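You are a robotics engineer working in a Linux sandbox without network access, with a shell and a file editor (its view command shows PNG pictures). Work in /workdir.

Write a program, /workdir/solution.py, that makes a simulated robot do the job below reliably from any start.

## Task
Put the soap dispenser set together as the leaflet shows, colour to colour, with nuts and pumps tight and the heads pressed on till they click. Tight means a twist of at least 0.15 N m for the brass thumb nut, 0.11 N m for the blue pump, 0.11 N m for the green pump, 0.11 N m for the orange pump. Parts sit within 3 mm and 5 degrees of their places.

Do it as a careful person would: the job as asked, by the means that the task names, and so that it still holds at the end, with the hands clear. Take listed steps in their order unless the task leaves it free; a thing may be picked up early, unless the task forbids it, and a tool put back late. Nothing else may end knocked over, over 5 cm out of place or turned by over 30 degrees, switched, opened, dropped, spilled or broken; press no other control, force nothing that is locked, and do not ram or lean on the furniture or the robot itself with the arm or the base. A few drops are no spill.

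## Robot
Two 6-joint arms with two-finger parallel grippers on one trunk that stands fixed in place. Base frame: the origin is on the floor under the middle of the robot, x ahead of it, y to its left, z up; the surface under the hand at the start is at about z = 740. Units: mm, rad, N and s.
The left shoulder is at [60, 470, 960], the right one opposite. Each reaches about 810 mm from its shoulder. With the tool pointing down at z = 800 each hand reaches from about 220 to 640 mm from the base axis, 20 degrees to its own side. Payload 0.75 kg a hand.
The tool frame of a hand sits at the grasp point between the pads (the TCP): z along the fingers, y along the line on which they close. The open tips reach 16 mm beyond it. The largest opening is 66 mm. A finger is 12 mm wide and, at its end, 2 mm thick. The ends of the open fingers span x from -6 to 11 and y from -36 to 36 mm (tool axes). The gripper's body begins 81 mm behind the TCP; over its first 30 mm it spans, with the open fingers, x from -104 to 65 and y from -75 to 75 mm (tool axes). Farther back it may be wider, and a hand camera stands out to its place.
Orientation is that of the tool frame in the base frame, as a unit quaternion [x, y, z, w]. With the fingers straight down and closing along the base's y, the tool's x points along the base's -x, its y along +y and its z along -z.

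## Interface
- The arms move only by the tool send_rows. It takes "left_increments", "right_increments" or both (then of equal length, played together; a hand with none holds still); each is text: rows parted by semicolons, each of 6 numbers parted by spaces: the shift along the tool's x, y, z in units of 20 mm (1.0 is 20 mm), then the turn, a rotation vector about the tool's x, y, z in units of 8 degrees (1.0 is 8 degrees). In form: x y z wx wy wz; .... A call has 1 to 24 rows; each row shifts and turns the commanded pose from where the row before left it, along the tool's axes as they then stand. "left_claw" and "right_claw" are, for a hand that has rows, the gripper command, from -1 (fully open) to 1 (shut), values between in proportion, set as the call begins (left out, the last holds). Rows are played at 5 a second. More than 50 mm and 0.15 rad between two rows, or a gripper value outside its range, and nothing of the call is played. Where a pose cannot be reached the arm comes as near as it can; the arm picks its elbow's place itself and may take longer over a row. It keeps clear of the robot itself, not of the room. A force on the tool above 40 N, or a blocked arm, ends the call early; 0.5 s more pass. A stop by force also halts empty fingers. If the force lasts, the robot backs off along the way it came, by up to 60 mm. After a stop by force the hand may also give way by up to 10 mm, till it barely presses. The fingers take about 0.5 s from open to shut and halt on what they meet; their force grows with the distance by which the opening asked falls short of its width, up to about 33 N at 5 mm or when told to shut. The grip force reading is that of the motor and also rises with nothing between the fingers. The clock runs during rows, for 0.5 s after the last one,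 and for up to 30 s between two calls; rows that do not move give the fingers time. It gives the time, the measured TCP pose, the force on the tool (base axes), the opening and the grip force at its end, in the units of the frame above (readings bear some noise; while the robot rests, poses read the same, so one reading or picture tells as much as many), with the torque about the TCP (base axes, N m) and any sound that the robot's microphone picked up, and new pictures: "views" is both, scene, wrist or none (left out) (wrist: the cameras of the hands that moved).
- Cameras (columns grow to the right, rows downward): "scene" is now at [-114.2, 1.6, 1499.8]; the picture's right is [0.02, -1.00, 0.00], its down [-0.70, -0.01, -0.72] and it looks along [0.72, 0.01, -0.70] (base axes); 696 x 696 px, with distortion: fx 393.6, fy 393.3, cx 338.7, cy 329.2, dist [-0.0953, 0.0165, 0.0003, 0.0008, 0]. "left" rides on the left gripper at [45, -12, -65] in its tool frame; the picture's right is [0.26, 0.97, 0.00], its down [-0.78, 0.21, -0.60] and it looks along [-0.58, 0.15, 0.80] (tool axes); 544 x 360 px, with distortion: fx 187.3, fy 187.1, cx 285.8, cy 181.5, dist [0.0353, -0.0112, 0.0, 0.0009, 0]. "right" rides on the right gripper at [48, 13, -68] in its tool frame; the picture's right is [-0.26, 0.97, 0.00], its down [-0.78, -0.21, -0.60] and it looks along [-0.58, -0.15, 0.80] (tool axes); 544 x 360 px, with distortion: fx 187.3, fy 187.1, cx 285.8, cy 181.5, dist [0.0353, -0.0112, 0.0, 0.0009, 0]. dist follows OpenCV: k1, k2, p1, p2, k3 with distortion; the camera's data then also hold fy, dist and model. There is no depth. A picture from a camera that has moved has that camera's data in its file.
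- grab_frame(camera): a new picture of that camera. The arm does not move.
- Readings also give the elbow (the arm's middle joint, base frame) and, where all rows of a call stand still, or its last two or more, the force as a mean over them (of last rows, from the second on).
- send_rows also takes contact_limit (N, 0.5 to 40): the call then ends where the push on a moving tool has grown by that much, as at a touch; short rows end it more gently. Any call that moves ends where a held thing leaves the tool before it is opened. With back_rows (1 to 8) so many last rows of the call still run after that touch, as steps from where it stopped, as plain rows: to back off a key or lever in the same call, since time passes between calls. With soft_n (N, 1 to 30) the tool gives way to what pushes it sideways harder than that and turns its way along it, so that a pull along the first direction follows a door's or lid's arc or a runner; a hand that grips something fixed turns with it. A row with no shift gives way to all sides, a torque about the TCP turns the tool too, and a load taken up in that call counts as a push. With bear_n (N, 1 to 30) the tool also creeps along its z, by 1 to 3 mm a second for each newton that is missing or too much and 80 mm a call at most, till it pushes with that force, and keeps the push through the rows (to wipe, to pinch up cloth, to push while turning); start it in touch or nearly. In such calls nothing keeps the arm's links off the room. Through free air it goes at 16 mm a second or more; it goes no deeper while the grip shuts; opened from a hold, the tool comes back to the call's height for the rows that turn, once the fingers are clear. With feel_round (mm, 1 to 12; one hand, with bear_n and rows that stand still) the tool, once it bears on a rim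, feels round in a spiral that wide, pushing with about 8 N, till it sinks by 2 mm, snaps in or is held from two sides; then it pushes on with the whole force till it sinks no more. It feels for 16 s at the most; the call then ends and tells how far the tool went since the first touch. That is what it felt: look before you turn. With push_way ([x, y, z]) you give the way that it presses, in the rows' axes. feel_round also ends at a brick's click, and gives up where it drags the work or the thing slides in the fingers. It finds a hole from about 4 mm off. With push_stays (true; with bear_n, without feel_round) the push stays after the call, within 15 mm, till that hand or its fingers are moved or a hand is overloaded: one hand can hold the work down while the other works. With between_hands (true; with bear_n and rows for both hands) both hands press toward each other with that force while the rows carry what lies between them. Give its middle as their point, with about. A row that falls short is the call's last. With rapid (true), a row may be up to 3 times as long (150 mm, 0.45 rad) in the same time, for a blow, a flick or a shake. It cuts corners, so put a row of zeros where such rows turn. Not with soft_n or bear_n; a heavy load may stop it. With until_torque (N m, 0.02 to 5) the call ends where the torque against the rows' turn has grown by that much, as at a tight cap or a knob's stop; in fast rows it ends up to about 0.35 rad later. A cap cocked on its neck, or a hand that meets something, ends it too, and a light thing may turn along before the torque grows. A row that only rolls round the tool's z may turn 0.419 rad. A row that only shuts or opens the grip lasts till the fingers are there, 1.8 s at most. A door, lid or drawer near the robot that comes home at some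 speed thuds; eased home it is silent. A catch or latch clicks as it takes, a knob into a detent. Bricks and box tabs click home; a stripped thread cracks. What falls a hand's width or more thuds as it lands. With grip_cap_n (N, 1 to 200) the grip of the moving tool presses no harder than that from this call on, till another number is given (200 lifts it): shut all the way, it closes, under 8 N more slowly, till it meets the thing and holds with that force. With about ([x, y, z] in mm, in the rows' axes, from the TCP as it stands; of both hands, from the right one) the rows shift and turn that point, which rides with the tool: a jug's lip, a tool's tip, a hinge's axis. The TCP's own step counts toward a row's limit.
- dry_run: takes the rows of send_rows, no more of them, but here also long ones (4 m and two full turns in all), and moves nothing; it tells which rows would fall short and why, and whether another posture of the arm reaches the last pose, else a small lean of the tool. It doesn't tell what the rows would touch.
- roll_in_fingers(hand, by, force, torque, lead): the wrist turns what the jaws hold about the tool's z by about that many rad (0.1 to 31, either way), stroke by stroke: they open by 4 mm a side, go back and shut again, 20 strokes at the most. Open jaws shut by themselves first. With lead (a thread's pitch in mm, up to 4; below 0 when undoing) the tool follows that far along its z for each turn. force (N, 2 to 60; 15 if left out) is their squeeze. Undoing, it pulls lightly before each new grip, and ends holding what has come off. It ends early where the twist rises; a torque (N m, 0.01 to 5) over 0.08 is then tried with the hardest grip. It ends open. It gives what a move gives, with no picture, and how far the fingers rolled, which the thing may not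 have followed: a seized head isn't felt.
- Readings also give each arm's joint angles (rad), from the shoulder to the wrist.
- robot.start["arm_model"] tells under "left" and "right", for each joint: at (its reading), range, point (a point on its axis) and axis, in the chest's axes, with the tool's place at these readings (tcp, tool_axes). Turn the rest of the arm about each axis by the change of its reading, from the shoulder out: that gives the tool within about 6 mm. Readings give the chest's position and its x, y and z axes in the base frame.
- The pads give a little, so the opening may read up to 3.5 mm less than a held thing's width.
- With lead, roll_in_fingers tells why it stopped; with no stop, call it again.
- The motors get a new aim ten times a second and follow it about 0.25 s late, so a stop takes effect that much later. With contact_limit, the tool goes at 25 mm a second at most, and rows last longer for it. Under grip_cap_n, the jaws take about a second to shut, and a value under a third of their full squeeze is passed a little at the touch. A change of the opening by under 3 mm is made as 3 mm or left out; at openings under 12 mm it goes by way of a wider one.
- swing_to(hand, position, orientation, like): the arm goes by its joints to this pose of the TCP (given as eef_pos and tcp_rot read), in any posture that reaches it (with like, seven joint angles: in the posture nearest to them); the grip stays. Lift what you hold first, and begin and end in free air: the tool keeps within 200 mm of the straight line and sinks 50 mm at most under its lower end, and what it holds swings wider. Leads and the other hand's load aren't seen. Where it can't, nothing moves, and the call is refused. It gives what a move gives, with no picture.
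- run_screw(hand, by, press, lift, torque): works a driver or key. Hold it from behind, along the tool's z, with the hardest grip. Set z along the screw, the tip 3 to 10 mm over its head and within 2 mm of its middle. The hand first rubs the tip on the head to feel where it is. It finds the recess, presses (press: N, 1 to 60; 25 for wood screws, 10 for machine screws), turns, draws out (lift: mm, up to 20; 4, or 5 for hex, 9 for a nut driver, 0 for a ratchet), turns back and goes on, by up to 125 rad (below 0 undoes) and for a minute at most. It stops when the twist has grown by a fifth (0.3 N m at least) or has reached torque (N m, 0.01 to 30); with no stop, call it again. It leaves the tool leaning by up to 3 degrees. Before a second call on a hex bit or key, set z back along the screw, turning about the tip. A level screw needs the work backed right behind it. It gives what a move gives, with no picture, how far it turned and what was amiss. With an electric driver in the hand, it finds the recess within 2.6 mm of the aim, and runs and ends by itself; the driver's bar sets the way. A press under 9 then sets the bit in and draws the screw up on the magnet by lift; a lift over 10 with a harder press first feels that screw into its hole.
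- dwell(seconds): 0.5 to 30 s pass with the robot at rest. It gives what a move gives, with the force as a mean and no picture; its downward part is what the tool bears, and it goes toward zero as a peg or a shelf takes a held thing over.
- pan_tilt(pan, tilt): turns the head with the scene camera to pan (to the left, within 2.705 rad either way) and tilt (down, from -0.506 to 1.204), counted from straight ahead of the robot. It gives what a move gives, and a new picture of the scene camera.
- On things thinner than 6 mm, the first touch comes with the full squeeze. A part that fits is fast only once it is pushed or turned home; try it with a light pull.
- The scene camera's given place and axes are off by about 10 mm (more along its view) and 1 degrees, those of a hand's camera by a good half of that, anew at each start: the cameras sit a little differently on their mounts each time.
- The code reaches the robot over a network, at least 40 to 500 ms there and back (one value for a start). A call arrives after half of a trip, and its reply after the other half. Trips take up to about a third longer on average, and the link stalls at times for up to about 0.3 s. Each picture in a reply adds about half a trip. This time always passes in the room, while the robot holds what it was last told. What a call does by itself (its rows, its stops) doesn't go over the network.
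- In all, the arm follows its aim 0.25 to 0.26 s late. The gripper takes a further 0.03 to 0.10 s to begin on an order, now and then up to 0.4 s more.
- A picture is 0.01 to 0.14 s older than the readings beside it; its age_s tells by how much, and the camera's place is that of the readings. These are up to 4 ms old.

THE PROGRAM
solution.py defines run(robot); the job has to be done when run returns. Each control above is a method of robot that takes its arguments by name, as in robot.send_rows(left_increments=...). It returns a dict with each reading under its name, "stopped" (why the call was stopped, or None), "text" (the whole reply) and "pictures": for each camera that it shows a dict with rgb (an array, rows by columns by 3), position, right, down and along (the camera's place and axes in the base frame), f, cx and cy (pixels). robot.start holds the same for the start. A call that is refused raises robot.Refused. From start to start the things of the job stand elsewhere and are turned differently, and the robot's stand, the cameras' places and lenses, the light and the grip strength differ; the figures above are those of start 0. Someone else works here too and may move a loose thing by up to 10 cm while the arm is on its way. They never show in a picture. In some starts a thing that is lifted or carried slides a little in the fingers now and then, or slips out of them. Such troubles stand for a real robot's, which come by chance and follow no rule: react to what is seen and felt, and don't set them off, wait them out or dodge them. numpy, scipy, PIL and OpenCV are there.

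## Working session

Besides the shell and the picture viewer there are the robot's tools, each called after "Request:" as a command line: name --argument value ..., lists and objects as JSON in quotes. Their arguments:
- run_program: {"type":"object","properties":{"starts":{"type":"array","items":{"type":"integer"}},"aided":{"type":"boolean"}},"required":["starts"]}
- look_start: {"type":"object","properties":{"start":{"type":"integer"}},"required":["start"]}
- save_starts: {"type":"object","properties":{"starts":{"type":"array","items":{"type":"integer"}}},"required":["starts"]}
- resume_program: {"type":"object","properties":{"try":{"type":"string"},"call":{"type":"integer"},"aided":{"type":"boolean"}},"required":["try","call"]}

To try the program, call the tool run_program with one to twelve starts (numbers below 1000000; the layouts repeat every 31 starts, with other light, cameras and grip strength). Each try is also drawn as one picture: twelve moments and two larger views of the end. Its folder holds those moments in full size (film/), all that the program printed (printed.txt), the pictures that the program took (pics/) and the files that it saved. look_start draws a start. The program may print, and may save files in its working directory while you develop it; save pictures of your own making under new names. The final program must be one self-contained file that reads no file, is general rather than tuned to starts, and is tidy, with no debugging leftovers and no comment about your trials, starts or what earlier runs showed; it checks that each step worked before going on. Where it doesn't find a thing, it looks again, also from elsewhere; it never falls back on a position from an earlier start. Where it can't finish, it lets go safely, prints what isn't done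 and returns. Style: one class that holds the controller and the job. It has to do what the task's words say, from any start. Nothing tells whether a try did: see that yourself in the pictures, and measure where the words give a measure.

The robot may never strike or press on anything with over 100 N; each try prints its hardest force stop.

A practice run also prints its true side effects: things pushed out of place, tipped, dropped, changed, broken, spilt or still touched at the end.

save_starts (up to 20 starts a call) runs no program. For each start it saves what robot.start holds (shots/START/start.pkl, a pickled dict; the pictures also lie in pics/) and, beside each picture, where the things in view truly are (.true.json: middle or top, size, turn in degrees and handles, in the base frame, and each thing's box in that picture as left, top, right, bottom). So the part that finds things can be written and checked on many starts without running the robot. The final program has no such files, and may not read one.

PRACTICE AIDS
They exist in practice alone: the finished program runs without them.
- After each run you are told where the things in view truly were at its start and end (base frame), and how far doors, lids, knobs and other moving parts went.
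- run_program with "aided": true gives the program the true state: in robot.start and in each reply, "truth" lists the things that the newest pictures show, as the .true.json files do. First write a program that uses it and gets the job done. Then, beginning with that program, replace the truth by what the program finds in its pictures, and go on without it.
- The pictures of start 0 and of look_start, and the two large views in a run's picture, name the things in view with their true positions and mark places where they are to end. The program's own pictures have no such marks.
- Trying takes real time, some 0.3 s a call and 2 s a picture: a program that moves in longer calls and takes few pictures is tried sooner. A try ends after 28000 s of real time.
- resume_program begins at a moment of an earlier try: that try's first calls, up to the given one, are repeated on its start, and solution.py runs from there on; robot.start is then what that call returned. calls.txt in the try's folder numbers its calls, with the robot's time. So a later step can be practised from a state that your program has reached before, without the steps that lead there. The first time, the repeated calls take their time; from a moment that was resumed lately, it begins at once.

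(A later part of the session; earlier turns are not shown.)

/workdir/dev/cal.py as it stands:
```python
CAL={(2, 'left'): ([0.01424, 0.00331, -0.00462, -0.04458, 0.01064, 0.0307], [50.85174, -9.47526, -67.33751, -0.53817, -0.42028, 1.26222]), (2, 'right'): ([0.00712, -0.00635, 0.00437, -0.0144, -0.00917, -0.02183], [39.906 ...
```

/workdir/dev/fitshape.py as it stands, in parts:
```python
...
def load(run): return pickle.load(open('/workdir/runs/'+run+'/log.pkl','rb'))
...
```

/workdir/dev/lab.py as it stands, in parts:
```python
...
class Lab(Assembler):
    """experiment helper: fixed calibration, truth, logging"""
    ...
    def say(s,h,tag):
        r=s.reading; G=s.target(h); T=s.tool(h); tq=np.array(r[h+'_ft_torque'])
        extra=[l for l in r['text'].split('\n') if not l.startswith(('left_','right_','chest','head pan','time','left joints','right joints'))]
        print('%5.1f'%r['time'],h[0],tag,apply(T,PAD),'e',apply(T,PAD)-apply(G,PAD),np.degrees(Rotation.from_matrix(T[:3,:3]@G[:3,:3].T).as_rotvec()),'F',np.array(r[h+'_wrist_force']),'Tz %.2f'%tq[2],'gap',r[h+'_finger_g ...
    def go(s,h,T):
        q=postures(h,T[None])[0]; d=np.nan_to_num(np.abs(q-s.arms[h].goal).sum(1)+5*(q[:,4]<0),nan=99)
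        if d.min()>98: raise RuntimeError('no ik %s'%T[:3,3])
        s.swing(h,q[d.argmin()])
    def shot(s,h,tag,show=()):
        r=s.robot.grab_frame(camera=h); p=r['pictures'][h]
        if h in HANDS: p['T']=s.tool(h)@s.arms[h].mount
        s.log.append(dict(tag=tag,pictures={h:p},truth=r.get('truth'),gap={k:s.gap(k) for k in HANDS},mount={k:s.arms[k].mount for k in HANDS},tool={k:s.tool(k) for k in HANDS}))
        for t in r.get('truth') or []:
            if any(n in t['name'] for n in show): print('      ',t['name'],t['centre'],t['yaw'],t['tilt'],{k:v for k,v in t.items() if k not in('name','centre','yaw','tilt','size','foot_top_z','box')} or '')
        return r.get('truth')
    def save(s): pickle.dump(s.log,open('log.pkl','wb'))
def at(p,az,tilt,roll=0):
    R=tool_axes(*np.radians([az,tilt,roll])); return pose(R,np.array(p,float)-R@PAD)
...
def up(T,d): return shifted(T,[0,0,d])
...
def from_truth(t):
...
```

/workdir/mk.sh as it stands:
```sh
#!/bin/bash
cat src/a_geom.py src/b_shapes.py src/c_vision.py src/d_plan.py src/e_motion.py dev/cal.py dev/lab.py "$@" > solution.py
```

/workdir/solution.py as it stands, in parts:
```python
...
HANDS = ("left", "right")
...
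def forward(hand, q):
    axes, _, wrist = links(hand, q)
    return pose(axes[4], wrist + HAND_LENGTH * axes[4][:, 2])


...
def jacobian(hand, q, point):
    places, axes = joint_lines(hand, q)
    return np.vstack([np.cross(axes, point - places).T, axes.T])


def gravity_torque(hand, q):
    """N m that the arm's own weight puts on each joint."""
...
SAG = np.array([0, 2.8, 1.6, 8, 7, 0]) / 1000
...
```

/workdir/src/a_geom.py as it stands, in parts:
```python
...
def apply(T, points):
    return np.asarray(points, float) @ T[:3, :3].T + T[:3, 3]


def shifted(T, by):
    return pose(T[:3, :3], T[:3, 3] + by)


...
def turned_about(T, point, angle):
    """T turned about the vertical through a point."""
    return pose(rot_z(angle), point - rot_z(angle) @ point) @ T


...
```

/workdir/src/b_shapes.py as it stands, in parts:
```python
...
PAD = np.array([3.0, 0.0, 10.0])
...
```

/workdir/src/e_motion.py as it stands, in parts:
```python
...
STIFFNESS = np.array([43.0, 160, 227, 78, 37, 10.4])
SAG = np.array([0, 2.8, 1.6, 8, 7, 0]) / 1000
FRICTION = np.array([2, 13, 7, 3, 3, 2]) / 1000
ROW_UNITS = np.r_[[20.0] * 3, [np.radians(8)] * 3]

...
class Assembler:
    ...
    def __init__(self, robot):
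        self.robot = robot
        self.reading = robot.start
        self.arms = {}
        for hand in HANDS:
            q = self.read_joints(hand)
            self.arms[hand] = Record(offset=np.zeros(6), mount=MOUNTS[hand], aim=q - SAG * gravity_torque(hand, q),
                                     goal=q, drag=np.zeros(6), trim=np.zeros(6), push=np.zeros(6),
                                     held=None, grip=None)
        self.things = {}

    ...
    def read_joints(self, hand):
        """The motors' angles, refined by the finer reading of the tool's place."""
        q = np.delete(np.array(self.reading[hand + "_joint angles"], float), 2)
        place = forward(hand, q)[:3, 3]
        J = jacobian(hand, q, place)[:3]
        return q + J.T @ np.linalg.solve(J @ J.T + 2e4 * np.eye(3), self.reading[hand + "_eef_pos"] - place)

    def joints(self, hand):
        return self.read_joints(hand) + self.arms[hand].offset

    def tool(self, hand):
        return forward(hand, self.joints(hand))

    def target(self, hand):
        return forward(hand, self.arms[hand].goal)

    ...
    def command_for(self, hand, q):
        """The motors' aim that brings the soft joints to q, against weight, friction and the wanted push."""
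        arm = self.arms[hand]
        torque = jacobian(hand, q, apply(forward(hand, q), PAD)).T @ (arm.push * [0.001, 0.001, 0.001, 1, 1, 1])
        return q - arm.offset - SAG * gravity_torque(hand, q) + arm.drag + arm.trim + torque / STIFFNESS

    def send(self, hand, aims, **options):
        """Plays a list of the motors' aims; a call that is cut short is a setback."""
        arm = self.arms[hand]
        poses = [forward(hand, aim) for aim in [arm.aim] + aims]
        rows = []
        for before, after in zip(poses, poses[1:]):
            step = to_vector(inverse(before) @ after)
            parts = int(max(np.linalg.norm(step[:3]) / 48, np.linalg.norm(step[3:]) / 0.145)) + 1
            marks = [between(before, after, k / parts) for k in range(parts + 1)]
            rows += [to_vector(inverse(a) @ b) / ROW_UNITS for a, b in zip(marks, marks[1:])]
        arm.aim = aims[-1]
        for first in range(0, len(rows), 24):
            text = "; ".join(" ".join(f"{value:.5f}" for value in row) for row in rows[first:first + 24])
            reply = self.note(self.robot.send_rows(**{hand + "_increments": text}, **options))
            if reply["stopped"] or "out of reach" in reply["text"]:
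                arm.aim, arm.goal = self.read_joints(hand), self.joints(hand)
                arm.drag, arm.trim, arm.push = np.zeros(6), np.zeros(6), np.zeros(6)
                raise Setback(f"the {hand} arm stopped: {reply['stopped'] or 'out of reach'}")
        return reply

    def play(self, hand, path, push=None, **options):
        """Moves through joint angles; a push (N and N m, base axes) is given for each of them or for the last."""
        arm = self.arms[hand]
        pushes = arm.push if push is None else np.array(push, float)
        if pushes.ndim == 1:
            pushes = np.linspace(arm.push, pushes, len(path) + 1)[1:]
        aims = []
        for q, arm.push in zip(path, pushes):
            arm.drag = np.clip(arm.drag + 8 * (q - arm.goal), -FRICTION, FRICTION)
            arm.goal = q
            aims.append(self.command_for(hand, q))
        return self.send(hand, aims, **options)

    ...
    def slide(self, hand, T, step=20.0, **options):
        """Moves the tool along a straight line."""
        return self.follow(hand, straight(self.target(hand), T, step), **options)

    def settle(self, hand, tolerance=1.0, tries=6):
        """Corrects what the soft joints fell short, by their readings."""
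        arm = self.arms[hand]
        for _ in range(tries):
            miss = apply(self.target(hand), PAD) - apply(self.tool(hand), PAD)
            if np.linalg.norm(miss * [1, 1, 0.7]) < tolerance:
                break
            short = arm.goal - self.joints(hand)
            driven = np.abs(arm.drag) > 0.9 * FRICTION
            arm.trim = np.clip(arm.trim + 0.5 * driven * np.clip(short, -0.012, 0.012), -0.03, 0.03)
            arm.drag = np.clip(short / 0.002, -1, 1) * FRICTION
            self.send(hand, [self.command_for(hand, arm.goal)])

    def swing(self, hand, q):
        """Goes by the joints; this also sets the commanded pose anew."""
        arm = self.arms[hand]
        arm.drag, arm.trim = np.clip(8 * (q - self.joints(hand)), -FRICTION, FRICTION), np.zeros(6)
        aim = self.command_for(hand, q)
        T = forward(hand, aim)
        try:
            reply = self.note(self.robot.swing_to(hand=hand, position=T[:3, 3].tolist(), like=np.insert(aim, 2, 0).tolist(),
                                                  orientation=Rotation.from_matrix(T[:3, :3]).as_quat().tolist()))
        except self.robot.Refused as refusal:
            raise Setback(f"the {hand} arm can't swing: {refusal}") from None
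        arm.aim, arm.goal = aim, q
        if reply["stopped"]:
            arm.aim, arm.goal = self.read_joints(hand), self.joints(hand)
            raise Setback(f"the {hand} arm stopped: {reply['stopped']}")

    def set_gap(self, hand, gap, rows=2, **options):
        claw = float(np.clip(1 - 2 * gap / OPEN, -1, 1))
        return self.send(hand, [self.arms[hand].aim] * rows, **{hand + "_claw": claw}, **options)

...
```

```bash
cd /workdir && cat > dev/t2.py <<'E'
exec(open('/workdir/solution.py').read())
A=[];B=[];M=[]
for st in (2,3,5):
  LG=pickle.load(open(f'/workdir/runs/027_start{st}/log.pkl','rb'))
  for a,b in zip(LG,LG[1:]):
    if b[1]=='send' and len(b[2])==10 and np.allclose(b[2][0],b[2][-1]):
        h=a[0]; e=lambda r:forward(h,r[4])[:3,3]-forward(h,r[3])[:3,3]
        A.append(e(a));B.append(e(b)); M.append(np.r_[(b[4]-a[4])*1000,(a[2][-1]-a[4])*1000-[SAG*1000*-gravity_torque(h,a[4])][0]])
A,B,M=map(np.array,(A,B,M)); print(A.mean(0),A.std(0),B.mean(0),B.std(0),(B-A).std(0)); print(M[:30])
E
python3 dev/t2.py
```

```text
[-0.6 -0.1 -1.6] [0.8 1.  1.7] [-0.5 -0.1 -1.4] [0.7 0.8 1.5] [0.5 0.4 0.6]
[[ -0.2  -1.9   2.4  -0.1  -1.8   0.   -6.5 -19.2  14.1  10.5 -11.5 -10. ]
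 [ -0.1   0.3  -3.5   0.6   1.5   0.   -1.5   0.8  -6.1   1.3   2.8  -3.6]
 [  0.7   0.1   1.8  -1.8  -0.2   0.    0.4   6.6   2.6  -1.1   2.3   4.4]
 [  0.7   1.2  -3.3   4.9   3.4   0.    0.1  12.8 -11.4   4.    4.    1.1]
 [  0.1   0.6  -1.6   3.1  -0.1  -4.    1.7  13.4 -13.    3.8  -0.7  -4.6]
 [  0.4   0.8  -1.8   0.    1.7   0.   -0.3  13.9 -17.2  14.6  -1.  -18.6]
 [ -0.3   1.2  -2.1  -0.2   0.5   0.    0.    6.9  -8.   -5.3  -0.    2.3]
 [ -0.1   4.5  -5.6  -2.1   0.6   0.   -8.4   9.6  -9.6  -3.8  -2.7  -2.3]
 [  0.5  -0.4   0.9  -1.6   0.2   0.   -2.4 -10.1   6.1   1.1  -4.3   0.6]
 [ -0.5   0.3   1.3  -0.3  -0.8   0.    0.5  -1.8   6.   -8.9  -4.4   7.5]
 [ -0.3   1.2  -2.3  -0.3   0.6   0.   -7.6   2.1  -9.   -1.6   3.2   1.1]
 [  0.8   0.4  -3.    0.7   1.7   0.   -3.5  -5.  -10.8   0.9  10.8   2.6]
 [  0.3   0.5  -0.9   0.1  -0.1   0.    2.3  10.1 -10.   -0.6   1.7  -0.2]
 [  0.1  -1.7   2.2  -6.9   3.    0.   -1.7  -9.5   2.4  -7.9   7.1  -0.3]
 [ -0.   -1.9   3.6  -1.   -2.6   0.    1.4 -20.7  13.9  -0.3 -10.6   2.5]
 [  0.5  -1.2  -2.5   0.8   1.5   0.   -0.4 -15.5  -8.5   3.5  -1.3  -3.2]
 [ -0.1  -1.4   1.3   0.8  -3.   -2.    0.7 -16.4   8.4   1.8  -8.2  -1.2]
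 [ -0.3   0.5  -2.4   2.1   0.    0.   -3.4  13.2 -16.3   9.    2.2  -6.4]
 [ -2.3  -1.9   2.6   3.8  -1.6  -2.   -2.9 -10.5   7.5   4.3  -7.2  -2.7]
 [ -0.8  -2.8   3.7   1.5  -1.7   0.    6.1  -9.8   5.8   2.8  -1.9   8. ]
 [  2.3  -1.4   2.3  -1.8  -1.6   2.    4.3 -14.2  10.   -4.3  -6.2   1.5]
 [ -0.1   2.5  -2.8   1.9  -0.3   0.   -2.3   2.1 -15.5   4.2   9.4   2.9]
 [  0.6   0.3  -2.1  -1.4  -0.3   2.    1.8  -0.8 -12.   -4.4   6.6   4.6]
 [  3.9  -4.4   5.1  -3.2  -2.3   5.   -1.4  -7.8   6.8  -0.2  -2.9  -0.7]
 [ -0.5  -1.5   1.7  -0.1  -0.5   0.   -5.3 -11.3   6.8   5.9  -8.4  -5. ]
 [  0.1  -0.7  -1.2   0.3   1.1   0.    0.2  -3.8  -8.    3.3   3.7   5.4]
 [ -0.3   0.4   1.3  -0.1   2.1   0.    0.6  11.1   8.    0.4   2.9   2.4]
 [  0.1   1.9  -3.2   4.9   2.   -3.   -4.6  18.6 -19.2   8.9  -4.3  -8.9]
 [  0.    0.3  -1.5  -0.1  -0.2   0.    3.   13.1 -16.3  10.7  -2.8 -16.6]
 [  0.3   0.8  -2.2   0.9   1.6   0.    3.3  13.  -13.9   5.4   3.6  -2.6]]
```

```bash
cd /workdir && python3 - <<'E'
s=open('src/e_motion.py').read()
s=s.replace("""SAG = np.array([0, 2.8, 1.6, 8, 7, 0]) / 1000
FRICTION = np.array([2, 13, 7, 3, 3, 2]) / 1000
""","""SAG = np.array([0, 3.0, 2.15, 8, 8, 0]) / 1000
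FRICTION = np.array([2.3, 3.8, 3.3, 3, 3.3, 2.6]) / 1000
FRICTION_UNDER_LOAD = 0.0015
""")
s=s.replace("""aim=q - SAG * gravity_torque(hand, q),
                                     goal=q, drag=np.zeros(6), trim=np.zeros(6), push=np.zeros(6),""","""aim=q - SAG * gravity_torque(hand, q),
                                     goal=q, drag=np.zeros(6), push=np.zeros(6),""")
s=s.replace("""        return q - arm.offset - SAG * gravity_torque(hand, q) + arm.drag + arm.trim + torque / STIFFNESS
""","""        load = gravity_torque(hand, q)
        friction = FRICTION + FRICTION_UNDER_LOAD * np.abs(load - torque)
        return q - arm.offset - SAG * load + arm.drag * friction + torque / STIFFNESS
""")
s=s.replace("arm.drag, arm.trim, arm.push = np.zeros(6), np.zeros(6), np.zeros(6)","arm.drag, arm.push = np.zeros(6), np.zeros(6)")
s=s.replace("arm.drag = np.clip(arm.drag + 8 * (q - arm.goal), -FRICTION, FRICTION)","arm.drag = np.clip(arm.drag + (q - arm.goal) / 0.0012, -1, 1)")
a=s.index("    def settle("); b=s.index("    def swing(")
s=s[:a]+'''    def settle(self, hand, tolerance=1.0, tries=5):
        """Corrects what the soft joints fell short, by their readings."""
        arm = self.arms[hand]
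        extra = np.zeros(6)
        for _ in range(tries):
            miss = apply(self.target(hand), PAD) - apply(self.tool(hand), PAD)
            if np.linalg.norm(miss * [1, 1, 0.6]) < tolerance:
                break
            short = arm.goal - self.joints(hand)
            extra = (extra + 0.5 * np.clip(short, -0.008, 0.008)) * (arm.drag * np.sign(short) > 0.9)
            arm.drag = np.clip(short / 0.002, -1, 1)
            self.send(hand, [self.command_for(hand, arm.goal) + extra])

'''+s[b:]
s=s.replace("arm.drag, arm.trim = np.clip(8 * (q - self.joints(hand)), -FRICTION, FRICTION), np.zeros(6)","arm.drag = np.clip((q - self.joints(hand)) / 0.002, -1, 1)")
open('src/e_motion.py','w').write(s)
E
cat > dev/e19.py <<'E'
def where(x,h,name,zmin=700,tag='s'):
    t=x.shot(h,tag); n=[q for q in t if name==q['name'] and q['centre'][2]>zmin]; st=[(q['centre'],q['yaw'],q['tilt']) for q in t if 'stand' in q['name'] or q['name']=='green pump']
    if not n: return None
    n=n[0]; return from_truth(n).T[:3,3],n['yaw'],n['tilt'],st
def run(robot):
    x=Lab(robot,2); N='blue pump head'; h=R
    try:
        W=x.tool(h); x.go(h,up(W,20)); W=shifted(W,np.array([469.3,49.3,915])-apply(W,PAD))
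        for dy in (-4,-3,-2.3,-1.6,-1,0,1,1.6,2.3,3,4):
            A=shifted(W,[0,dy,0]); x.slide(h,A,4,push=np.zeros(6)); x.settle(h,.6); p=apply(x.tool(h),PAD)
            x.slide(h,up(A,-11),1.5,push=[0,0,-1,0,0,0]); print(p,end=' '); x.say(h,'down'); print('        ',where(x,h,N,tag='h3'))
            x.slide(h,A,4,push=np.zeros(6))
    finally: x.save()
E
./mk.sh dev/e19.py
```

```text
(no output)
```

Request:
resume_program --try "026_start2" --call 372 --aided true

```text
start 2: the program ran to its end; ended at 770 s after 92 calls; force stops 0; side effects: ds blue head is still touched; picture: runs/028_start2/film.png
truly, at the start (base frame, mm): neck bar middle [313.0, 50.0, 759.0], turned -90.0 degrees; blue dispenser bottle middle [396.0, 351.0, 800.0], turned 3.0 degrees; green dispenser bottle middle [271.0, 261.0, 800.0], turned -144.0 degrees; orange dispenser bottle middle [270.0, 388.0, 800.0], turned 152.0 degrees; brass thumb nut middle [453.0, 451.0, 748.0], turned -121.0 degrees; brass thumb nut middle [612.0, 96.0, 748.0], turned 17.0 degrees; blue pump middle [545.0, -73.0, 754.0], turned -104.0 degrees; blue pump head middle [264.0, -304.0, 751.0], turned -155.0 degrees; green pump middle [229.0, -151.0, 746.0], turned 72.0 degrees; green pump head middle [408.0, -236.0, 751.0], turned 3.0 degrees; orange pump middle [378.0, -113.0, 755.0], turned -130.0 degrees; orange pump head middle [386.0, 111.0, 751.0], turned -102.0 degrees; pump holder middle [488.0, -270.0, 794.0], turned -90.0 degrees; peg board middle [348.0, -260.0, 752.0], turned -90.0 degrees; dispenser stand middle [468.0, 50.0, 803.0], turned -90.0 degrees; bar rest middle [313.0, 50.0, 748.0], turned -90.0 degrees
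truly, at the end (base frame, mm): neck bar middle [468.0, 49.0, 850.0], turned -90.0 degrees; blue dispenser bottle middle [469.0, 134.0, 810.0], turned -90.0 degrees; green dispenser bottle middle [469.0, 49.0, 810.0], turned -89.0 degrees; orange dispenser bottle middle [469.0, -35.0, 810.0], turned 90.0 degrees; brass thumb nut middle [469.0, 193.0, 862.0], turned 169.0 degrees; brass thumb nut middle [612.0, 96.0, 748.0], turned 17.0 degrees; blue pump middle [545.0, -73.0, 754.0], turned -104.0 degrees; blue pump head middle [458.0, 49.0, 908.0], turned -77.0 degrees; green pump middle [469.0, 49.0, 826.0], turned -25.0 degrees; green pump head middle [408.0, -236.0, 751.0], turned 3.0 degrees; orange pump middle [378.0, -113.0, 755.0], turned -130.0 degrees; orange pump head middle [386.0, 111.0, 751.0], turned -102.0 degrees; dispenser stand middle [469.0, 50.0, 803.0], turned -90.0 degrees; bar rest middle [315.0, 50.0, 748.0], turned -90.0 degrees; leaflet middle [757.0, 50.0, 873.0], turned -90.0 degrees; pump holder middle [488.0, -270.0, 794.0], turned -90.0 degrees
.2 914.3] 678.3 r down [470.1  46.4 911.6] e [0.8 0.1 7.6] [ 0.6 -0.4  0. ] F [ 0.6  0.  -1.1] Tz 0.06 gap 24.4 32.9 
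         (array([470.3,  46.4, 893.5]), -77.0, 1, [([469.0, 49.0, 826.0], -25.0, 0), ([469.0, 50.0, 803.0], -90.0, 0)])
[469.   46.6 914.7] 687.2 r down [468.3  46.7 902.1] e [-1.  -0.3 -1.9] [-0.   0.1  0.1] F [14.8 20.8  1.4] Tz 0.01 gap 24.2 32.6 
         (array([468.3,  46.4, 884.5]), -77.0, 1, [([469.0, 48.0, 826.0], -25.0, 1), ([469.0, 50.0, 803.0], -90.0, 0)])
[469.1  47.5 912.4] 698.0 r down [469.1  47.2 907. ] e [-0.2 -0.5  3. ] [-0.1 -0.2 -0.2] F [11.2 15.8  1.6] Tz 0.00 gap 24.2 33.3 
         (array([469.3,  46.4, 889.5]), -77.0, 1, [([469.0, 48.0, 826.0], -25.0, 1), ([469.0, 50.0, 803.0], -90.0, 0)])
[470.1  48.5 915.9] 709.0 r down [469.   47.9 902.8] e [-0.3 -0.4 -1.2] [-0.2 -0.1  0.1] F [15.3 19.7  0.8] Tz -0.03 gap 24.2 33.4 
         (array([469.2,  47.6, 885.5]), -77.0, 0, [([469.0, 49.0, 826.0], -25.0, 0), ([469.0, 50.0, 803.0], -90.0, 0)])
[469.4  49.4 915. ] 714.6 r down [468.1  47.4 901. ] e [-1.2 -1.9 -3. ] [-0.2  0.1 -0. ] F [15.8 20.3  0.8] Tz -0.05 gap 24.2 33.1 
         (array([468.2,  47.6, 883.5]), -77.0, 0, [([468.0, 49.0, 826.0], -25.0, 1), ([469.0, 50.0, 803.0], -90.0, 0)])
[469.2  50.5 913. ] 725.4 r down [469.2  49.3 901.4] e [-0.1 -1.  -2.6] [-0.2  0.   0.1] F [16.3 20.8  1.2] Tz -0.03 gap 24.2 32.9 
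         (array([469.2,  49.6, 883.5]), -77.0, 0, [([469.0, 49.0, 826.0], -25.0, 0), ([469.0, 50.0, 803.0], -90.0, 0)])
[469.7  50.6 914.9] 735.1 r down [469.9  50.  908.3] e [ 0.6 -0.9  4.3] [ 0.2 -0.4  0.1] F [-2.3 -2.9 -2.5] Tz 0.00 gap 24.2 33.0 
         (array([469.3,  49.4, 890.5]), -77.0, 1, [([469.0, 49.0, 826.0], -25.0, 0), ([469.0, 50.0, 803.0], -90.0, 0)])
[470.6  53.6 919.9] 746.3 r down [469.   50.4 901.6] e [-0.3 -1.2 -2.4] [ 0. -0.  0.] F [14.3 20.2  1.7] Tz -0.02 gap 24.2 33.3 
         (array([469.3,  50.4, 883.5]), -77.0, 1, [([469.0, 50.0, 826.0], -25.0, 0), ([469.0, 50.0, 803.0], -90.0, 0)])
[471.   51.4 917.2] 757.1 r down [469.6  49.9 901.1] e [ 0.3 -2.4 -2.9] [-0.3 -0.  -0.1] F [14.8 19.1  0.9] Tz -0.06 gap 24.2 33.2 
         (array([469.2,  49.6, 883.5]), -77.0, 0, [([469.0, 49.0, 826.0], -25.0, 0), ([469.0, 50.0, 803.0], -90.0, 0)])
[469.1  53.  911.4] 767.9 r down [469.5  52.8 911.6] e [ 0.2 -0.5  7.6] [ 0.7 -0.5  0. ] F [11.6 15.   5.1] Tz -0.03 gap 24.2 33.3 
         (array([469.3,  52.4, 893.5]), -77.0, 1, [([469.0, 49.0, 826.0], -25.0, 0), ([469.0, 50.0, 803.0], -90.0, 0)])
```

```bash
cd /workdir && grep -ci click runs/028_start2/printed.txt; tail -1 runs/028_start2/calls.txt; cat > dev/e20.py <<'E'
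def where(x,h,name,zmin=700,tag='s'):
    t=x.shot(h,tag); n=[q for q in t if name==q['name'] and q['centre'][2]>zmin]; st=[(q['centre'],q['yaw'],q['tilt']) for q in t if 'stand' in q['name'] or q['name']=='green pump']
    if not n: return None
    n=n[0]; return from_truth(n).T[:3,3],n['yaw'],n['tilt'],st
def run(robot):
    x=Lab(robot,2); N='blue pump head'; h=R
    try:
        W=x.tool(h); x.go(h,up(W,20)); W=shifted(W,np.array([469.2,49.3,917])-apply(W,PAD))
        x.slide(h,W,4); x.settle(h,1); W=up(W,-16); x.slide(h,W,1.5,push=[0,0,-1,0,0,0]); x.say(h,'down'); print('        ',where(x,h,N,tag='h3'))
        for F in (4,8,12,16,20,25,30,35):
            x.play(h,[x.arms[h].goal]*4,push=[0,0,-F,0,0,0]); x.say(h,'F%d'%F); print('        ',where(x,h,N,tag='h3'))
        x.play(h,[x.arms[h].goal]*8,push=np.zeros(6)); x.say(h,'rel'); print('        ',where(x,h,N,tag='h3'))
        x.play(h,[x.arms[h].goal]*4,push=[0,0,3,0,0,0]); x.say(h,'pull'); print('        ',where(x,h,N,tag='h3'))
        x.play(h,[x.arms[h].goal]*4,push=np.zeros(6)); c=apply(x.tool(h),PAD); T=x.tool(h)
        for a in (-5,-13,-25,-13):
            x.slide(h,turned_about(T,c,np.radians(a)),3); x.say(h,'turn%d'%a); print('        ',where(x,h,N,tag='h3'))
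        x.set_gap(h,40); print('        ',where(x,h,N,tag='h4')); x.slide(h,up(x.target(h),40)); print('        ',where(x,h,N,tag='h4'))
    finally: x.save()
E
./mk.sh dev/e20.py
```

```text
0
464 769.9 s send_rows
```

Request:
resume_program --try "026_start2" --call 372 --aided true

```text
start 2: the program crashed; ended at 678 s after 17 calls; force stops 1, the hardest at 40 N; side effects: ds blue head is still touched; picture: runs/029_start2/film.png
truly, at the start (base frame, mm): neck bar middle [313.0, 50.0, 759.0], turned -90.0 degrees; blue dispenser bottle middle [396.0, 351.0, 800.0], turned 3.0 degrees; green dispenser bottle middle [271.0, 261.0, 800.0], turned -144.0 degrees; orange dispenser bottle middle [270.0, 388.0, 800.0], turned 152.0 degrees; brass thumb nut middle [453.0, 451.0, 748.0], turned -121.0 degrees; brass thumb nut middle [612.0, 96.0, 748.0], turned 17.0 degrees; blue pump middle [545.0, -73.0, 754.0], turned -104.0 degrees; blue pump head middle [264.0, -304.0, 751.0], turned -155.0 degrees; green pump middle [229.0, -151.0, 746.0], turned 72.0 degrees; green pump head middle [408.0, -236.0, 751.0], turned 3.0 degrees; orange pump middle [378.0, -113.0, 755.0], turned -130.0 degrees; orange pump head middle [386.0, 111.0, 751.0], turned -102.0 degrees; pump holder middle [488.0, -270.0, 794.0], turned -90.0 degrees; peg board middle [348.0, -260.0, 752.0], turned -90.0 degrees; dispenser stand middle [468.0, 50.0, 803.0], turned -90.0 degrees; bar rest middle [313.0, 50.0, 748.0], turned -90.0 degrees
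truly, at the end (base frame, mm): neck bar middle [468.0, 49.0, 850.0], turned -90.0 degrees; blue dispenser bottle middle [469.0, 134.0, 810.0], turned -90.0 degrees; green dispenser bottle middle [467.0, 48.0, 811.0], turned -88.0 degrees; orange dispenser bottle middle [469.0, -35.0, 810.0], turned 90.0 degrees; brass thumb nut middle [469.0, 193.0, 862.0], turned 169.0 degrees; brass thumb nut middle [612.0, 96.0, 748.0], turned 17.0 degrees; blue pump middle [545.0, -73.0, 754.0], turned -104.0 degrees; blue pump head middle [453.0, 44.0, 894.0], turned -77.0 degrees; green pump middle [466.0, 48.0, 826.0], turned -24.0 degrees; green pump head middle [408.0, -236.0, 751.0], turned 3.0 degrees; orange pump middle [378.0, -113.0, 755.0], turned -130.0 degrees; orange pump head middle [386.0, 111.0, 751.0], turned -102.0 degrees; dispenser stand middle [468.0, 50.0, 803.0], turned -90.0 degrees; bar rest middle [315.0, 50.0, 748.0], turned -90.0 degrees; leaflet middle [757.0, 50.0, 873.0], turned -90.0 degrees; pump holder middle [488.0, -270.0, 794.0], turned -90.0 degrees
9 905.5] e [ 1.  -0.4  4.5] [ 0.3 -0.2  0.1] F [12.5 15.8  1.5] Tz -0.04 gap 24.4 33.4 
         (array([470.3,  48.4, 887.5]), -77.0, 1, [([469.0, 49.0, 826.0], -25.0, 0), ([469.0, 50.0, 803.0], -90.0, 0)])
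664.4 r F4 [469.2  46.  900.7] e [-0.  -3.3 -0.3] [-0.5  0.3 -0.1] F [-10.1 -12.6  -2.5] Tz -0.02 gap 24.4 32.7 
         (array([469.2,  45.6, 883.5]), -77.0, 0, [([469.0, 48.0, 826.0], -25.0, 1), ([469.0, 50.0, 803.0], -90.0, 0)])
666.6 r F8 [467.8  47.3 899.8] e [-1.4 -2.  -1.2] [-0.4  0.3  0. ] F [5.5 7.3 7.7] Tz -0.03 gap 24.4 32.7 
         (array([467.2,  47.6, 882.5]), -77.0, 0, [([468.0, 48.0, 826.0], -25.0, 1), ([469.0, 50.0, 803.0], -90.0, 0)])
668.7 r F12 [468.   47.9 899.3] e [-1.2 -1.4 -1.7] [-0.6  0.3 -0.1] F [ 2.4  3.8 13.8] Tz -0.03 gap 24.4 32.8 
         (array([467.2,  47.6, 881.5]), -77.0, 0, [([468.0, 49.0, 826.0], -24.0, 0), ([469.0, 50.0, 803.0], -90.0, 0)])
670.9 r F16 [467.5  47.2 899.1] e [-1.7 -2.1 -1.9] [-0.6  0.3 -0. ] F [10.5 14.8 23. ] Tz 0.00 gap 24.4 33.3 
         (array([467.3,  47.4, 881.5]), -77.0, 1, [([467.0, 48.0, 826.0], -24.0, 1), ([469.0, 50.0, 803.0], -90.0, 0)])
673.1 r F20 [466.5  47.  899.3] e [-2.7 -2.3 -1.7] [-0.8  0.4 -0. ] F [ 2.1  3.9 26.3] Tz 0.04 gap 24.4 33.0 
         (array([466.3,  47.4, 881.5]), -77.0, 1, [([467.0, 48.0, 826.0], -24.0, 1), ([469.0, 50.0, 803.0], -90.0, 0)])
675.3 r F25 [464.9  46.  899.4] e [-4.3 -3.3 -1.6] [-1.3  0.8 -0.1] F [-8.4 -9.6 29.1] Tz 0.04 gap 24.4 33.3 
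         (array([464.3,  46.2, 881.5]), -77.0, 2, [([466.0, 48.0, 826.0], -24.0, 2), ([468.0, 50.0, 803.0], -90.0, 0)])
Traceback (most recent call last):
  File "solution.py", line 807, in run
    x.play(h,[x.arms[h].goal]*4,push=[0,0,-F,0,0,0]); x.say(h,'F%d'%F); print('        ',where(x,h,N,tag='h3'))
    ~~~~~~^^^^^^^^^^^^^^^^^^^^^^^^^^^^^^^^^^^^^^^^^^
  File "solution.py", line 685, in play
    return self.send(hand, aims, **options)
           ~~~~~~~~~^^^^^^^^^^^^^^^^^^^^^^^
  File "solution.py", line 671, in send
    raise Setback(f"the {hand} arm stopped: {reply['stopped'] or 'out of reach'}")
<run_path>.Setback: the right arm stopped: stopped in row 4 (right hand): the force on the tool passed its limit at 40 N (the readings are from after the stop); the commanded pose is now the measured one
```

```bash
cd /workdir && cat runs/029_start2/printed.txt | head -24
```

```text
662.1 r down [470.2  48.9 905.5] e [ 1.  -0.4  4.5] [ 0.3 -0.2  0.1] F [12.5 15.8  1.5] Tz -0.04 gap 24.4 33.4 
         (array([470.3,  48.4, 887.5]), -77.0, 1, [([469.0, 49.0, 826.0], -25.0, 0), ([469.0, 50.0, 803.0], -90.0, 0)])
664.4 r F4 [469.2  46.  900.7] e [-0.  -3.3 -0.3] [-0.5  0.3 -0.1] F [-10.1 -12.6  -2.5] Tz -0.02 gap 24.4 32.7 
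         (array([469.2,  45.6, 883.5]), -77.0, 0, [([469.0, 48.0, 826.0], -25.0, 1), ([469.0, 50.0, 803.0], -90.0, 0)])
666.6 r F8 [467.8  47.3 899.8] e [-1.4 -2.  -1.2] [-0.4  0.3  0. ] F [5.5 7.3 7.7] Tz -0.03 gap 24.4 32.7 
         (array([467.2,  47.6, 882.5]), -77.0, 0, [([468.0, 48.0, 826.0], -25.0, 1), ([469.0, 50.0, 803.0], -90.0, 0)])
668.7 r F12 [468.   47.9 899.3] e [-1.2 -1.4 -1.7] [-0.6  0.3 -0.1] F [ 2.4  3.8 13.8] Tz -0.03 gap 24.4 32.8 
         (array([467.2,  47.6, 881.5]), -77.0, 0, [([468.0, 49.0, 826.0], -24.0, 0), ([469.0, 50.0, 803.0], -90.0, 0)])
670.9 r F16 [467.5  47.2 899.1] e [-1.7 -2.1 -1.9] [-0.6  0.3 -0. ] F [10.5 14.8 23. ] Tz 0.00 gap 24.4 33.3 
         (array([467.3,  47.4, 881.5]), -77.0, 1, [([467.0, 48.0, 826.0], -24.0, 1), ([469.0, 50.0, 803.0], -90.0, 0)])
673.1 r F20 [466.5  47.  899.3] e [-2.7 -2.3 -1.7] [-0.8  0.4 -0. ] F [ 2.1  3.9 26.3] Tz 0.04 gap 24.4 33.0 
         (array([466.3,  47.4, 881.5]), -77.0, 1, [([467.0, 48.0, 826.0], -24.0, 1), ([469.0, 50.0, 803.0], -90.0, 0)])
675.3 r F25 [464.9  46.  899.4] e [-4.3 -3.3 -1.6] [-1.3  0.8 -0.1] F [-8.4 -9.6 29.1] Tz 0.04 gap 24.4 33.3 
         (array([464.3,  46.2, 881.5]), -77.0, 2, [([466.0, 48.0, 826.0], -24.0, 2), ([468.0, 50.0, 803.0], -90.0, 0)])
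Traceback (most recent call last):
  File "solution.py", line 807, in run
    x.play(h,[x.arms[h].goal]*4,push=[0,0,-F,0,0,0]); x.say(h,'F%d'%F); print('        ',where(x,h,N,tag='h3'))
    ~~~~~~^^^^^^^^^^^^^^^^^^^^^^^^^^^^^^^^^^^^^^^^^^
  File "solution.py", line 685, in play
    return self.send(hand, aims, **options)
```

```bash
cd /workdir && ./mk.sh && cat > dev/t3.py <<'E'
exec(open('/workdir/solution.py').read())
np.set_printoptions(precision=2)
for st in (2,3,5):
  LG=pickle.load(open(f'/workdir/runs/027_start{st}/log.pkl','rb'))
  for h in HANDS:
    X=[];Y=[];G=[]
    for e in LG:
        if e[0]==h and e[1]=='send':
            q=e[4]; J=jacobian(h,q,forward(h,q)[:3,3]); tau=J.T@np.r_[e[5]/1000,e[6]]
            X.append(e[2][-1]-q); Y.append(tau); G.append(gravity_torque(h,q))
    X,Y,G=map(np.array,(X,Y,G)); o=[]
    for j in range(6):
        A=np.c_[Y[:,j],G[:,j],np.ones(len(X))]; c=np.linalg.lstsq(A,X[:,j],rcond=None)[0]; A2=np.c_[X[:,j],G[:,j],np.ones(len(X))]; c2=np.linalg.lstsq(A2,Y[:,j],rcond=None)[0]
        o.append('k %5.0f/%5.0f g %5.1f c %4.1f r %.1f sdT %.2f'%(1/c[0],c2[0],c[1]*1000,c[2]*1000,(A@c-X[:,j]).std()*1000,Y[:,j].std()))
    print(st,h,*o,sep='\n   ')
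E
python3 dev/t3.py | head -30; cat runs/029_start2/calls.txt | tail -3; ls runs/029_start2
```

```text
2
   left
   k  -659/  -26 g   0.0 c -1.8 r 4.2 sdT 0.56
   k  -238/  -41 g  -2.2 c -2.4 r 10.1 sdT 1.09
   k  -315/ -228 g   4.3 c -22.5 r 4.3 sdT 2.19
   k -9085/   -0 g   2.0 c  1.0 r 5.0 sdT 0.21
   k   839/   77 g  -6.2 c -1.2 r 5.0 sdT 1.35
   k    28/    1 g 264.3 c -2.1 r 6.2 sdT 0.04
2
   right
   k -4856/   -3 g   0.0 c -0.8 r 4.1 sdT 0.52
   k  -315/  -34 g  -2.1 c -3.6 r 10.3 sdT 1.18
   k  -290/ -229 g  -3.1 c  3.2 r 4.4 sdT 2.44
   k   155/   12 g -10.4 c  0.7 r 5.0 sdT 0.23
   k  1004/   63 g  -4.4 c -0.3 r 5.5 sdT 1.44
   k    47/    1 g -15.0 c  0.4 r 5.9 sdT 0.05
3
   left
   k -2122/   -4 g   0.0 c -0.9 r 5.5 sdT 0.48
   k  -294/  -38 g  -2.2 c -1.3 r 9.9 sdT 1.11
   k  -309/ -205 g   2.6 c -16.9 r 5.3 sdT 2.31
   k  -543/   -3 g   5.7 c  1.1 r 5.4 sdT 0.23
   k  1472/   57 g  -5.9 c -1.0 r 4.6 sdT 1.37
   k   620/    0 g -654.9 c -1.6 r 8.1 sdT 0.05
3
   right
   k  -971/  -13 g   0.0 c -0.5 r 4.8 sdT 0.55
   k  -329/  -28 g  -2.1 c -3.6 r 10.9 sdT 1.12
   k  -256/ -196 g  -1.3 c -2.8 r 5.2 sdT 2.42
   k   290/    3 g  -4.0 c  0.8 r 7.3 sdT 0.24
387 675.3 s send_rows
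388 675.6 s grab_frame
389 677.3 s send_rows
calls.txt
film
film.png
log.pkl
pics
printed.txt
solution.py
```

```bash
cd /workdir && cat > dev/e21.py <<'E'
def run(robot):
    x=Lab(robot,2); h=L; rec=[]
    try:
        x.set_gap(h,0); print(robot.start.keys())
        for az,t,roll in ((-20,0,0),(-20,30,0),(30,30,0),(-70,30,0),(-20,45,0)):
            A=at([545,280,760],az,t,roll); x.go(h,up(A,190)); x.slide(h,A); x.settle(h,1.5); x.slide(h,up(A,-18),2,push=[0,0,-2,0,0,0])
            x.arms[h].goal=x.joints(h); x.arms[h].drag*=0
            for F in ((0,0,-4),(0,0,-10),(0,0,-16),(0,0,-22),(3,0,-16),(-3,0,-16),(0,3,-16),(0,-3,-16),(0,0,-8)):
                x.play(h,[x.arms[h].goal]*4,push=[*F,0,0,0]); x.say(h,str(F)); rec.append((x.arms[h].aim.copy(),x.read_joints(h),x.joints(h),np.array(x.reading[h+'_wrist_force'])))
            x.play(h,[x.arms[h].goal]*4,push=np.zeros(6)); x.slide(h,up(A,190))
    finally: pickle.dump(rec,open('log.pkl','wb'))
E
./mk.sh dev/e21.py
```

```text
(no output)
```

Request:
resume_program --try "026_start2" --call 372 --aided true

```text
start 2: the program crashed; ended at 774 s after 59 calls; force stops 0; side effects: ds blue head is still touched; picture: runs/030_start2/film.png
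truly, at the start (base frame, mm): neck bar middle [313.0, 50.0, 759.0], turned -90.0 degrees; blue dispenser bottle middle [396.0, 351.0, 800.0], turned 3.0 degrees; green dispenser bottle middle [271.0, 261.0, 800.0], turned -144.0 degrees; orange dispenser bottle middle [270.0, 388.0, 800.0], turned 152.0 degrees; brass thumb nut middle [453.0, 451.0, 748.0], turned -121.0 degrees; brass thumb nut middle [612.0, 96.0, 748.0], turned 17.0 degrees; blue pump middle [545.0, -73.0, 754.0], turned -104.0 degrees; blue pump head middle [264.0, -304.0, 751.0], turned -155.0 degrees; green pump middle [229.0, -151.0, 746.0], turned 72.0 degrees; green pump head middle [408.0, -236.0, 751.0], turned 3.0 degrees; orange pump middle [378.0, -113.0, 755.0], turned -130.0 degrees; orange pump head middle [386.0, 111.0, 751.0], turned -102.0 degrees; pump holder middle [488.0, -270.0, 794.0], turned -90.0 degrees; peg board middle [348.0, -260.0, 752.0], turned -90.0 degrees; dispenser stand middle [468.0, 50.0, 803.0], turned -90.0 degrees; bar rest middle [313.0, 50.0, 748.0], turned -90.0 degrees
truly, at the end (base frame, mm): neck bar middle [468.0, 49.0, 850.0], turned -90.0 degrees; blue dispenser bottle middle [469.0, 134.0, 810.0], turned -90.0 degrees; green dispenser bottle middle [469.0, 49.0, 810.0], turned -89.0 degrees; orange dispenser bottle middle [469.0, -35.0, 810.0], turned 90.0 degrees; brass thumb nut middle [469.0, 193.0, 862.0], turned 169.0 degrees; brass thumb nut middle [612.0, 96.0, 748.0], turned 17.0 degrees; blue pump middle [545.0, -73.0, 754.0], turned -104.0 degrees; blue pump head middle [456.0, 47.0, 916.0], turned -77.0 degrees; green pump middle [469.0, 49.0, 826.0], turned -25.0 degrees; green pump head middle [408.0, -236.0, 751.0], turned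 3.0 degrees; orange pump middle [378.0, -113.0, 755.0], turned -130.0 degrees; orange pump head middle [386.0, 111.0, 751.0], turned -102.0 degrees; dispenser stand middle [469.0, 50.0, 803.0], turned -90.0 degrees; bar rest middle [315.0, 50.0, 748.0], turned -90.0 degrees; leaflet middle [757.0, 50.0, 873.0], turned -90.0 degrees; pump holder middle [488.0, -270.0, 794.0], turned -90.0 degrees
g, up to 11 N
733.6 l (-3, 0, -16) [547.3 279.7 748.2] e [ 0.2  0.1 -0.2] [ 0.1 -0.  -0.1] F [ 0.1 -1.8 24.3] Tz 0.04 gap 0.0 1.8  the left wrist leant on something, up to 10 N
735.2 l (0, 3, -16) [547.4 279.8 748.2] e [ 0.3  0.2 -0.1] [ 0.1 -0.  -0.1] F [-4.5 -6.7 20.5] Tz -0.11 gap 0.0 1.3  the left wrist leant on something, up to 11 N
736.9 l (0, -3, -16) [547.4 279.7 748.1] e [ 0.3  0.1 -0.2] [ 0.2 -0.1 -0.4] F [-1.1  3.4 26. ] Tz 0.27 gap 0.0 1.0  the left wrist leant on something, up to 10 N
738.6 l (0, 0, -8) [547.2 279.7 748.4] e [ 0.1  0.1 -0. ] [ 0.3  0.  -0.6] F [-3.6  1.5 11.1] Tz -0.19 gap 0.0 1.1 
753.7 l (0, 0, -4) [546.7 279.8 748.6] e [ 0.3 -0.1  0.4] [ 0.1 -0.   0. ] F [-3.  -0.8  3.4] Tz 0.08 gap 0.0 0.1 
755.3 l (0, 0, -10) [547.  279.9 748.3] e [ 0.6 -0.   0.2] [ 0.  -0.1  0.1] F [ 2.4  0.2 12.9] Tz -0.26 gap 0.0 0.0 
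757.0 l (0, 0, -16) [546.9 280.1 748.1] e [ 0.5  0.2 -0.1] [-0.   0.   0.1] F [-1.4  0.5 21.9] Tz -0.01 gap 0.0 0.2 
758.6 l (0, 0, -22) [547.  280.2 747.9] e [ 0.6  0.3 -0.3] [-0.1 -0.   0.2] F [-5.1  0.6 33.2] Tz -0.01 gap 0.0 0.2 
760.3 l (3, 0, -16) [547.1 280.1 748. ] e [ 0.7  0.3 -0.1] [-0.1  0.1  0.3] F [-7.3  1.  23.5] Tz 0.02 gap 0.0 0.1 
761.9 l (-3, 0, -16) [546.8 280.2 748.2] e [0.4 0.3 0. ] [-0.2  0.2  0.3] F [ 0.4 -0.1 19.6] Tz 0.30 gap 0.0 0.1 
763.6 l (0, 3, -16) [547.1 280.2 748. ] e [ 0.7  0.3 -0.1] [-0.2  0.1  0.2] F [ 0.3 -2.3 22.8] Tz -0.21 gap 0.0 0.0 
765.2 l (0, -3, -16) [547.  280.1 748.1] e [ 0.6  0.2 -0.1] [-0.2  0.   0.3] F [ 4.1  5.1 22. ] Tz -0.10 gap 0.0 0.0 
766.9 l (0, 0, -8) [546.9 280.1 748.2] e [0.5 0.2 0.1] [-0.2  0.1  0.3] F [ 4.5  0.1 10.7] Tz -0.15 gap 0.0 0.1 
Traceback (most recent call last):
  File "solution.py", line 802, in run
    A=at([545,280,760],az,t,roll); x.go(h,up(A,190)); x.slide(h,A); x.settle(h,1.5); x.slide(h,up(A,-18),2,push=[0,0,-2,0,0,0])
                                                      ~~~~~~~^^^^^
  File "solution.py", line 707, in slide
    return self.follow(hand, straight(self.target(hand), T, step), **options)
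           ~~~~~~~~~~~^^^^^^^^^^^^^^^^^^^^^^^^^^^^^^^^^^^^^^^^^^^^^^^^^^^^^^^
  File "solution.py", line 702, in follow
    raise Setback(f"the {hand} arm can't follow its way")
<run_path>.Setback: the left arm can't follow its way
```

```bash
cd /workdir && cut -c1-125 runs/030_start2/printed.txt | head -30
```

```text
dict_keys(['stopped', 'text', 'time', 'left_eef_pos', 'left_tcp_rot', 'left_wrist_force', 'left_ft_torque', 'left_finger_gap'
669.1 l (0, 0, -4) [544.1 280.5 746. ] e [0.  0.  0.1] [ 0. -0. -0.] F [-2.5  0.9  6.2] Tz -0.03 gap 0.0 0.0 
670.8 l (0, 0, -10) [544.1 280.5 746. ] e [0.  0.1 0.1] [-0.   0.  -0.1] F [-3.6  0.5 12.2] Tz 0.00 gap 0.0 0.2 
672.5 l (0, 0, -16) [544.2 280.7 745.7] e [ 0.1  0.2 -0.2] [ 0.  -0.  -0.1] F [-6.4  2.7 21.6] Tz -0.07 gap 0.0 0.1 
674.1 l (0, 0, -22) [544.5 280.6 745.6] e [ 0.3  0.1 -0.3] [-0.   0.  -0.1] F [-0.6  0.3 32.9] Tz -0.07 gap 0.0 0.1 
675.7 l (3, 0, -16) [544.4 280.6 745.6] e [ 0.3  0.1 -0.3] [-0.1  0.1 -0. ] F [-5.9  0.5 26.7] Tz -0.04 gap 0.0 0.1 
677.4 l (-3, 0, -16) [544.2 280.7 745.8] e [ 0.   0.2 -0.1] [ 0.   0.1 -0.1] F [ 7.9 -0.9 22.5] Tz -0.04 gap 0.0 0.1 
679.1 l (0, 3, -16) [544.4 280.7 745.7] e [ 0.3  0.2 -0.2] [-0.1  0.1 -0. ] F [ 4.9 -6.5 23.9] Tz -0.10 gap 0.0 0.1 
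680.8 l (0, -3, -16) [544.3 280.5 745.7] e [ 0.2  0.1 -0.2] [ 0.1 -0.1 -0. ] F [ 1.   5.3 24.4] Tz 0.01 gap 0.0 0.1 
682.5 l (0, 0, -8) [544.1 280.5 745.9] e [0. 0. 0.] [ 0. -0. -0.] F [-3.4  1.6 12.3] Tz -0.06 gap 0.0 0.1 
697.8 l (0, 0, -4) [544.  279.6 748.4] e [-0.3  0.1  0.4] [0.2 0.  0. ] F [-2.4 -0.2  4.6] Tz -0.08 gap 0.0 0.0 
699.5 l (0, 0, -10) [544.  279.7 748.4] e [-0.2  0.3  0.3] [ 0.   0.2 -0. ] F [ 0.3  0.1 11.4] Tz -0.08 gap 0.0 0.0 
701.1 l (0, 0, -16) [544.1 279.7 748.2] e [-0.2  0.3  0.2] [ 0.1  0.6 -0.1] F [ 2.  -1.7 18.1] Tz -0.09 gap 0.0 0.0 
702.9 l (0, 0, -22) [544.1 279.8 748.2] e [-0.2  0.4  0.2] [ 0.3  0.9 -0. ] F [ 6.  -2.7 24.4] Tz -0.08 gap 0.0 0.1 
704.5 l (3, 0, -16) [544.4 279.7 747.9] e [ 0.1  0.3 -0.1] [0.1 0.9 0.2] F [ 2.5 -3.1 22.2] Tz 0.11 gap 0.0 0.0 
706.1 l (-3, 0, -16) [544.1 279.7 748.1] e [-0.1  0.3  0.1] [0.4 0.7 0. ] F [ 9.5 -2.7 21. ] Tz 0.07 gap 0.0 0.0 
707.8 l (0, 3, -16) [544.2 279.9 748.1] e [-0.   0.5  0.1] [0.2 0.8 0.2] F [ 8.5 -8.  19.1] Tz 0.00 gap 0.0 0.2 
709.5 l (0, -3, -16) [544.1 279.6 748.2] e [-0.1  0.2  0.2] [ 0.3  0.6 -0. ] F [ 7.3  0.  20.7] Tz 0.12 gap 0.0 0.0 
711.1 l (0, 0, -8) [544.1 279.6 748.2] e [-0.1  0.1  0.2] [ 0.4  0.5 -0.1] F [ 7.7 -3.3  9.1] Tz 0.01 gap 0.0 0.1 
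725.2 l (0, 0, -4) [547.1 279.7 748.6] e [-0.   0.1  0.2] [ 0.1  0.1 -0. ] F [ 2.9 -2.   3.6] Tz 0.08 gap 0.0 1.7  the left w
727.0 l (0, 0, -10) [547.2 279.8 748.4] e [ 0.1  0.2 -0. ] [ 0.1 -0.1 -0.2] F [-0.3 -0.4 13.7] Tz -0.08 gap 0.0 1.4 
728.6 l (0, 0, -16) [547.3 279.8 748.3] e [ 0.2  0.2 -0.1] [ 0.2 -0.  -0.4] F [-2.  -0.8 22.5] Tz 0.14 gap 0.0 1.2 
730.2 l (0, 0, -22) [547.4 279.8 748.1] e [ 0.3  0.2 -0.3] [ 0.1 -0.1 -0.3] F [-10.9   3.8  33.4] Tz -0.22 gap 0.0 1.2  the l
731.9 l (3, 0, -16) [547.3 279.8 748.1] e [ 0.3  0.2 -0.3] [ 0.1  0.1 -0.3] F [-6.4 -0.6 24.3] Tz 0.15 gap 0.0 1.5  the left 
733.6 l (-3, 0, -16) [547.3 279.7 748.2] e [ 0.2  0.1 -0.2] [ 0.1 -0.  -0.1] F [ 0.1 -1.8 24.3] Tz 0.04 gap 0.0 1.8  the left
735.2 l (0, 3, -16) [547.4 279.8 748.2] e [ 0.3  0.2 -0.1] [ 0.1 -0.  -0.1] F [-4.5 -6.7 20.5] Tz -0.11 gap 0.0 1.3  the left
736.9 l (0, -3, -16) [547.4 279.7 748.1] e [ 0.3  0.1 -0.2] [ 0.2 -0.1 -0.4] F [-1.1  3.4 26. ] Tz 0.27 gap 0.0 1.0  the left
738.6 l (0, 0, -8) [547.2 279.7 748.4] e [ 0.1  0.1 -0. ] [ 0.3  0.  -0.6] F [-3.6  1.5 11.1] Tz -0.19 gap 0.0 1.1 
753.7 l (0, 0, -4) [546.7 279.8 748.6] e [ 0.3 -0.1  0.4] [ 0.1 -0.   0. ] F [-3.  -0.8  3.4] Tz 0.08 gap 0.0 0.1 
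755.3 l (0, 0, -10) [547.  279.9 748.3] e [ 0.6 -0.   0.2] [ 0.  -0.1  0.1] F [ 2.4  0.2 12.9] Tz -0.26 gap 0.0 0.0 
```

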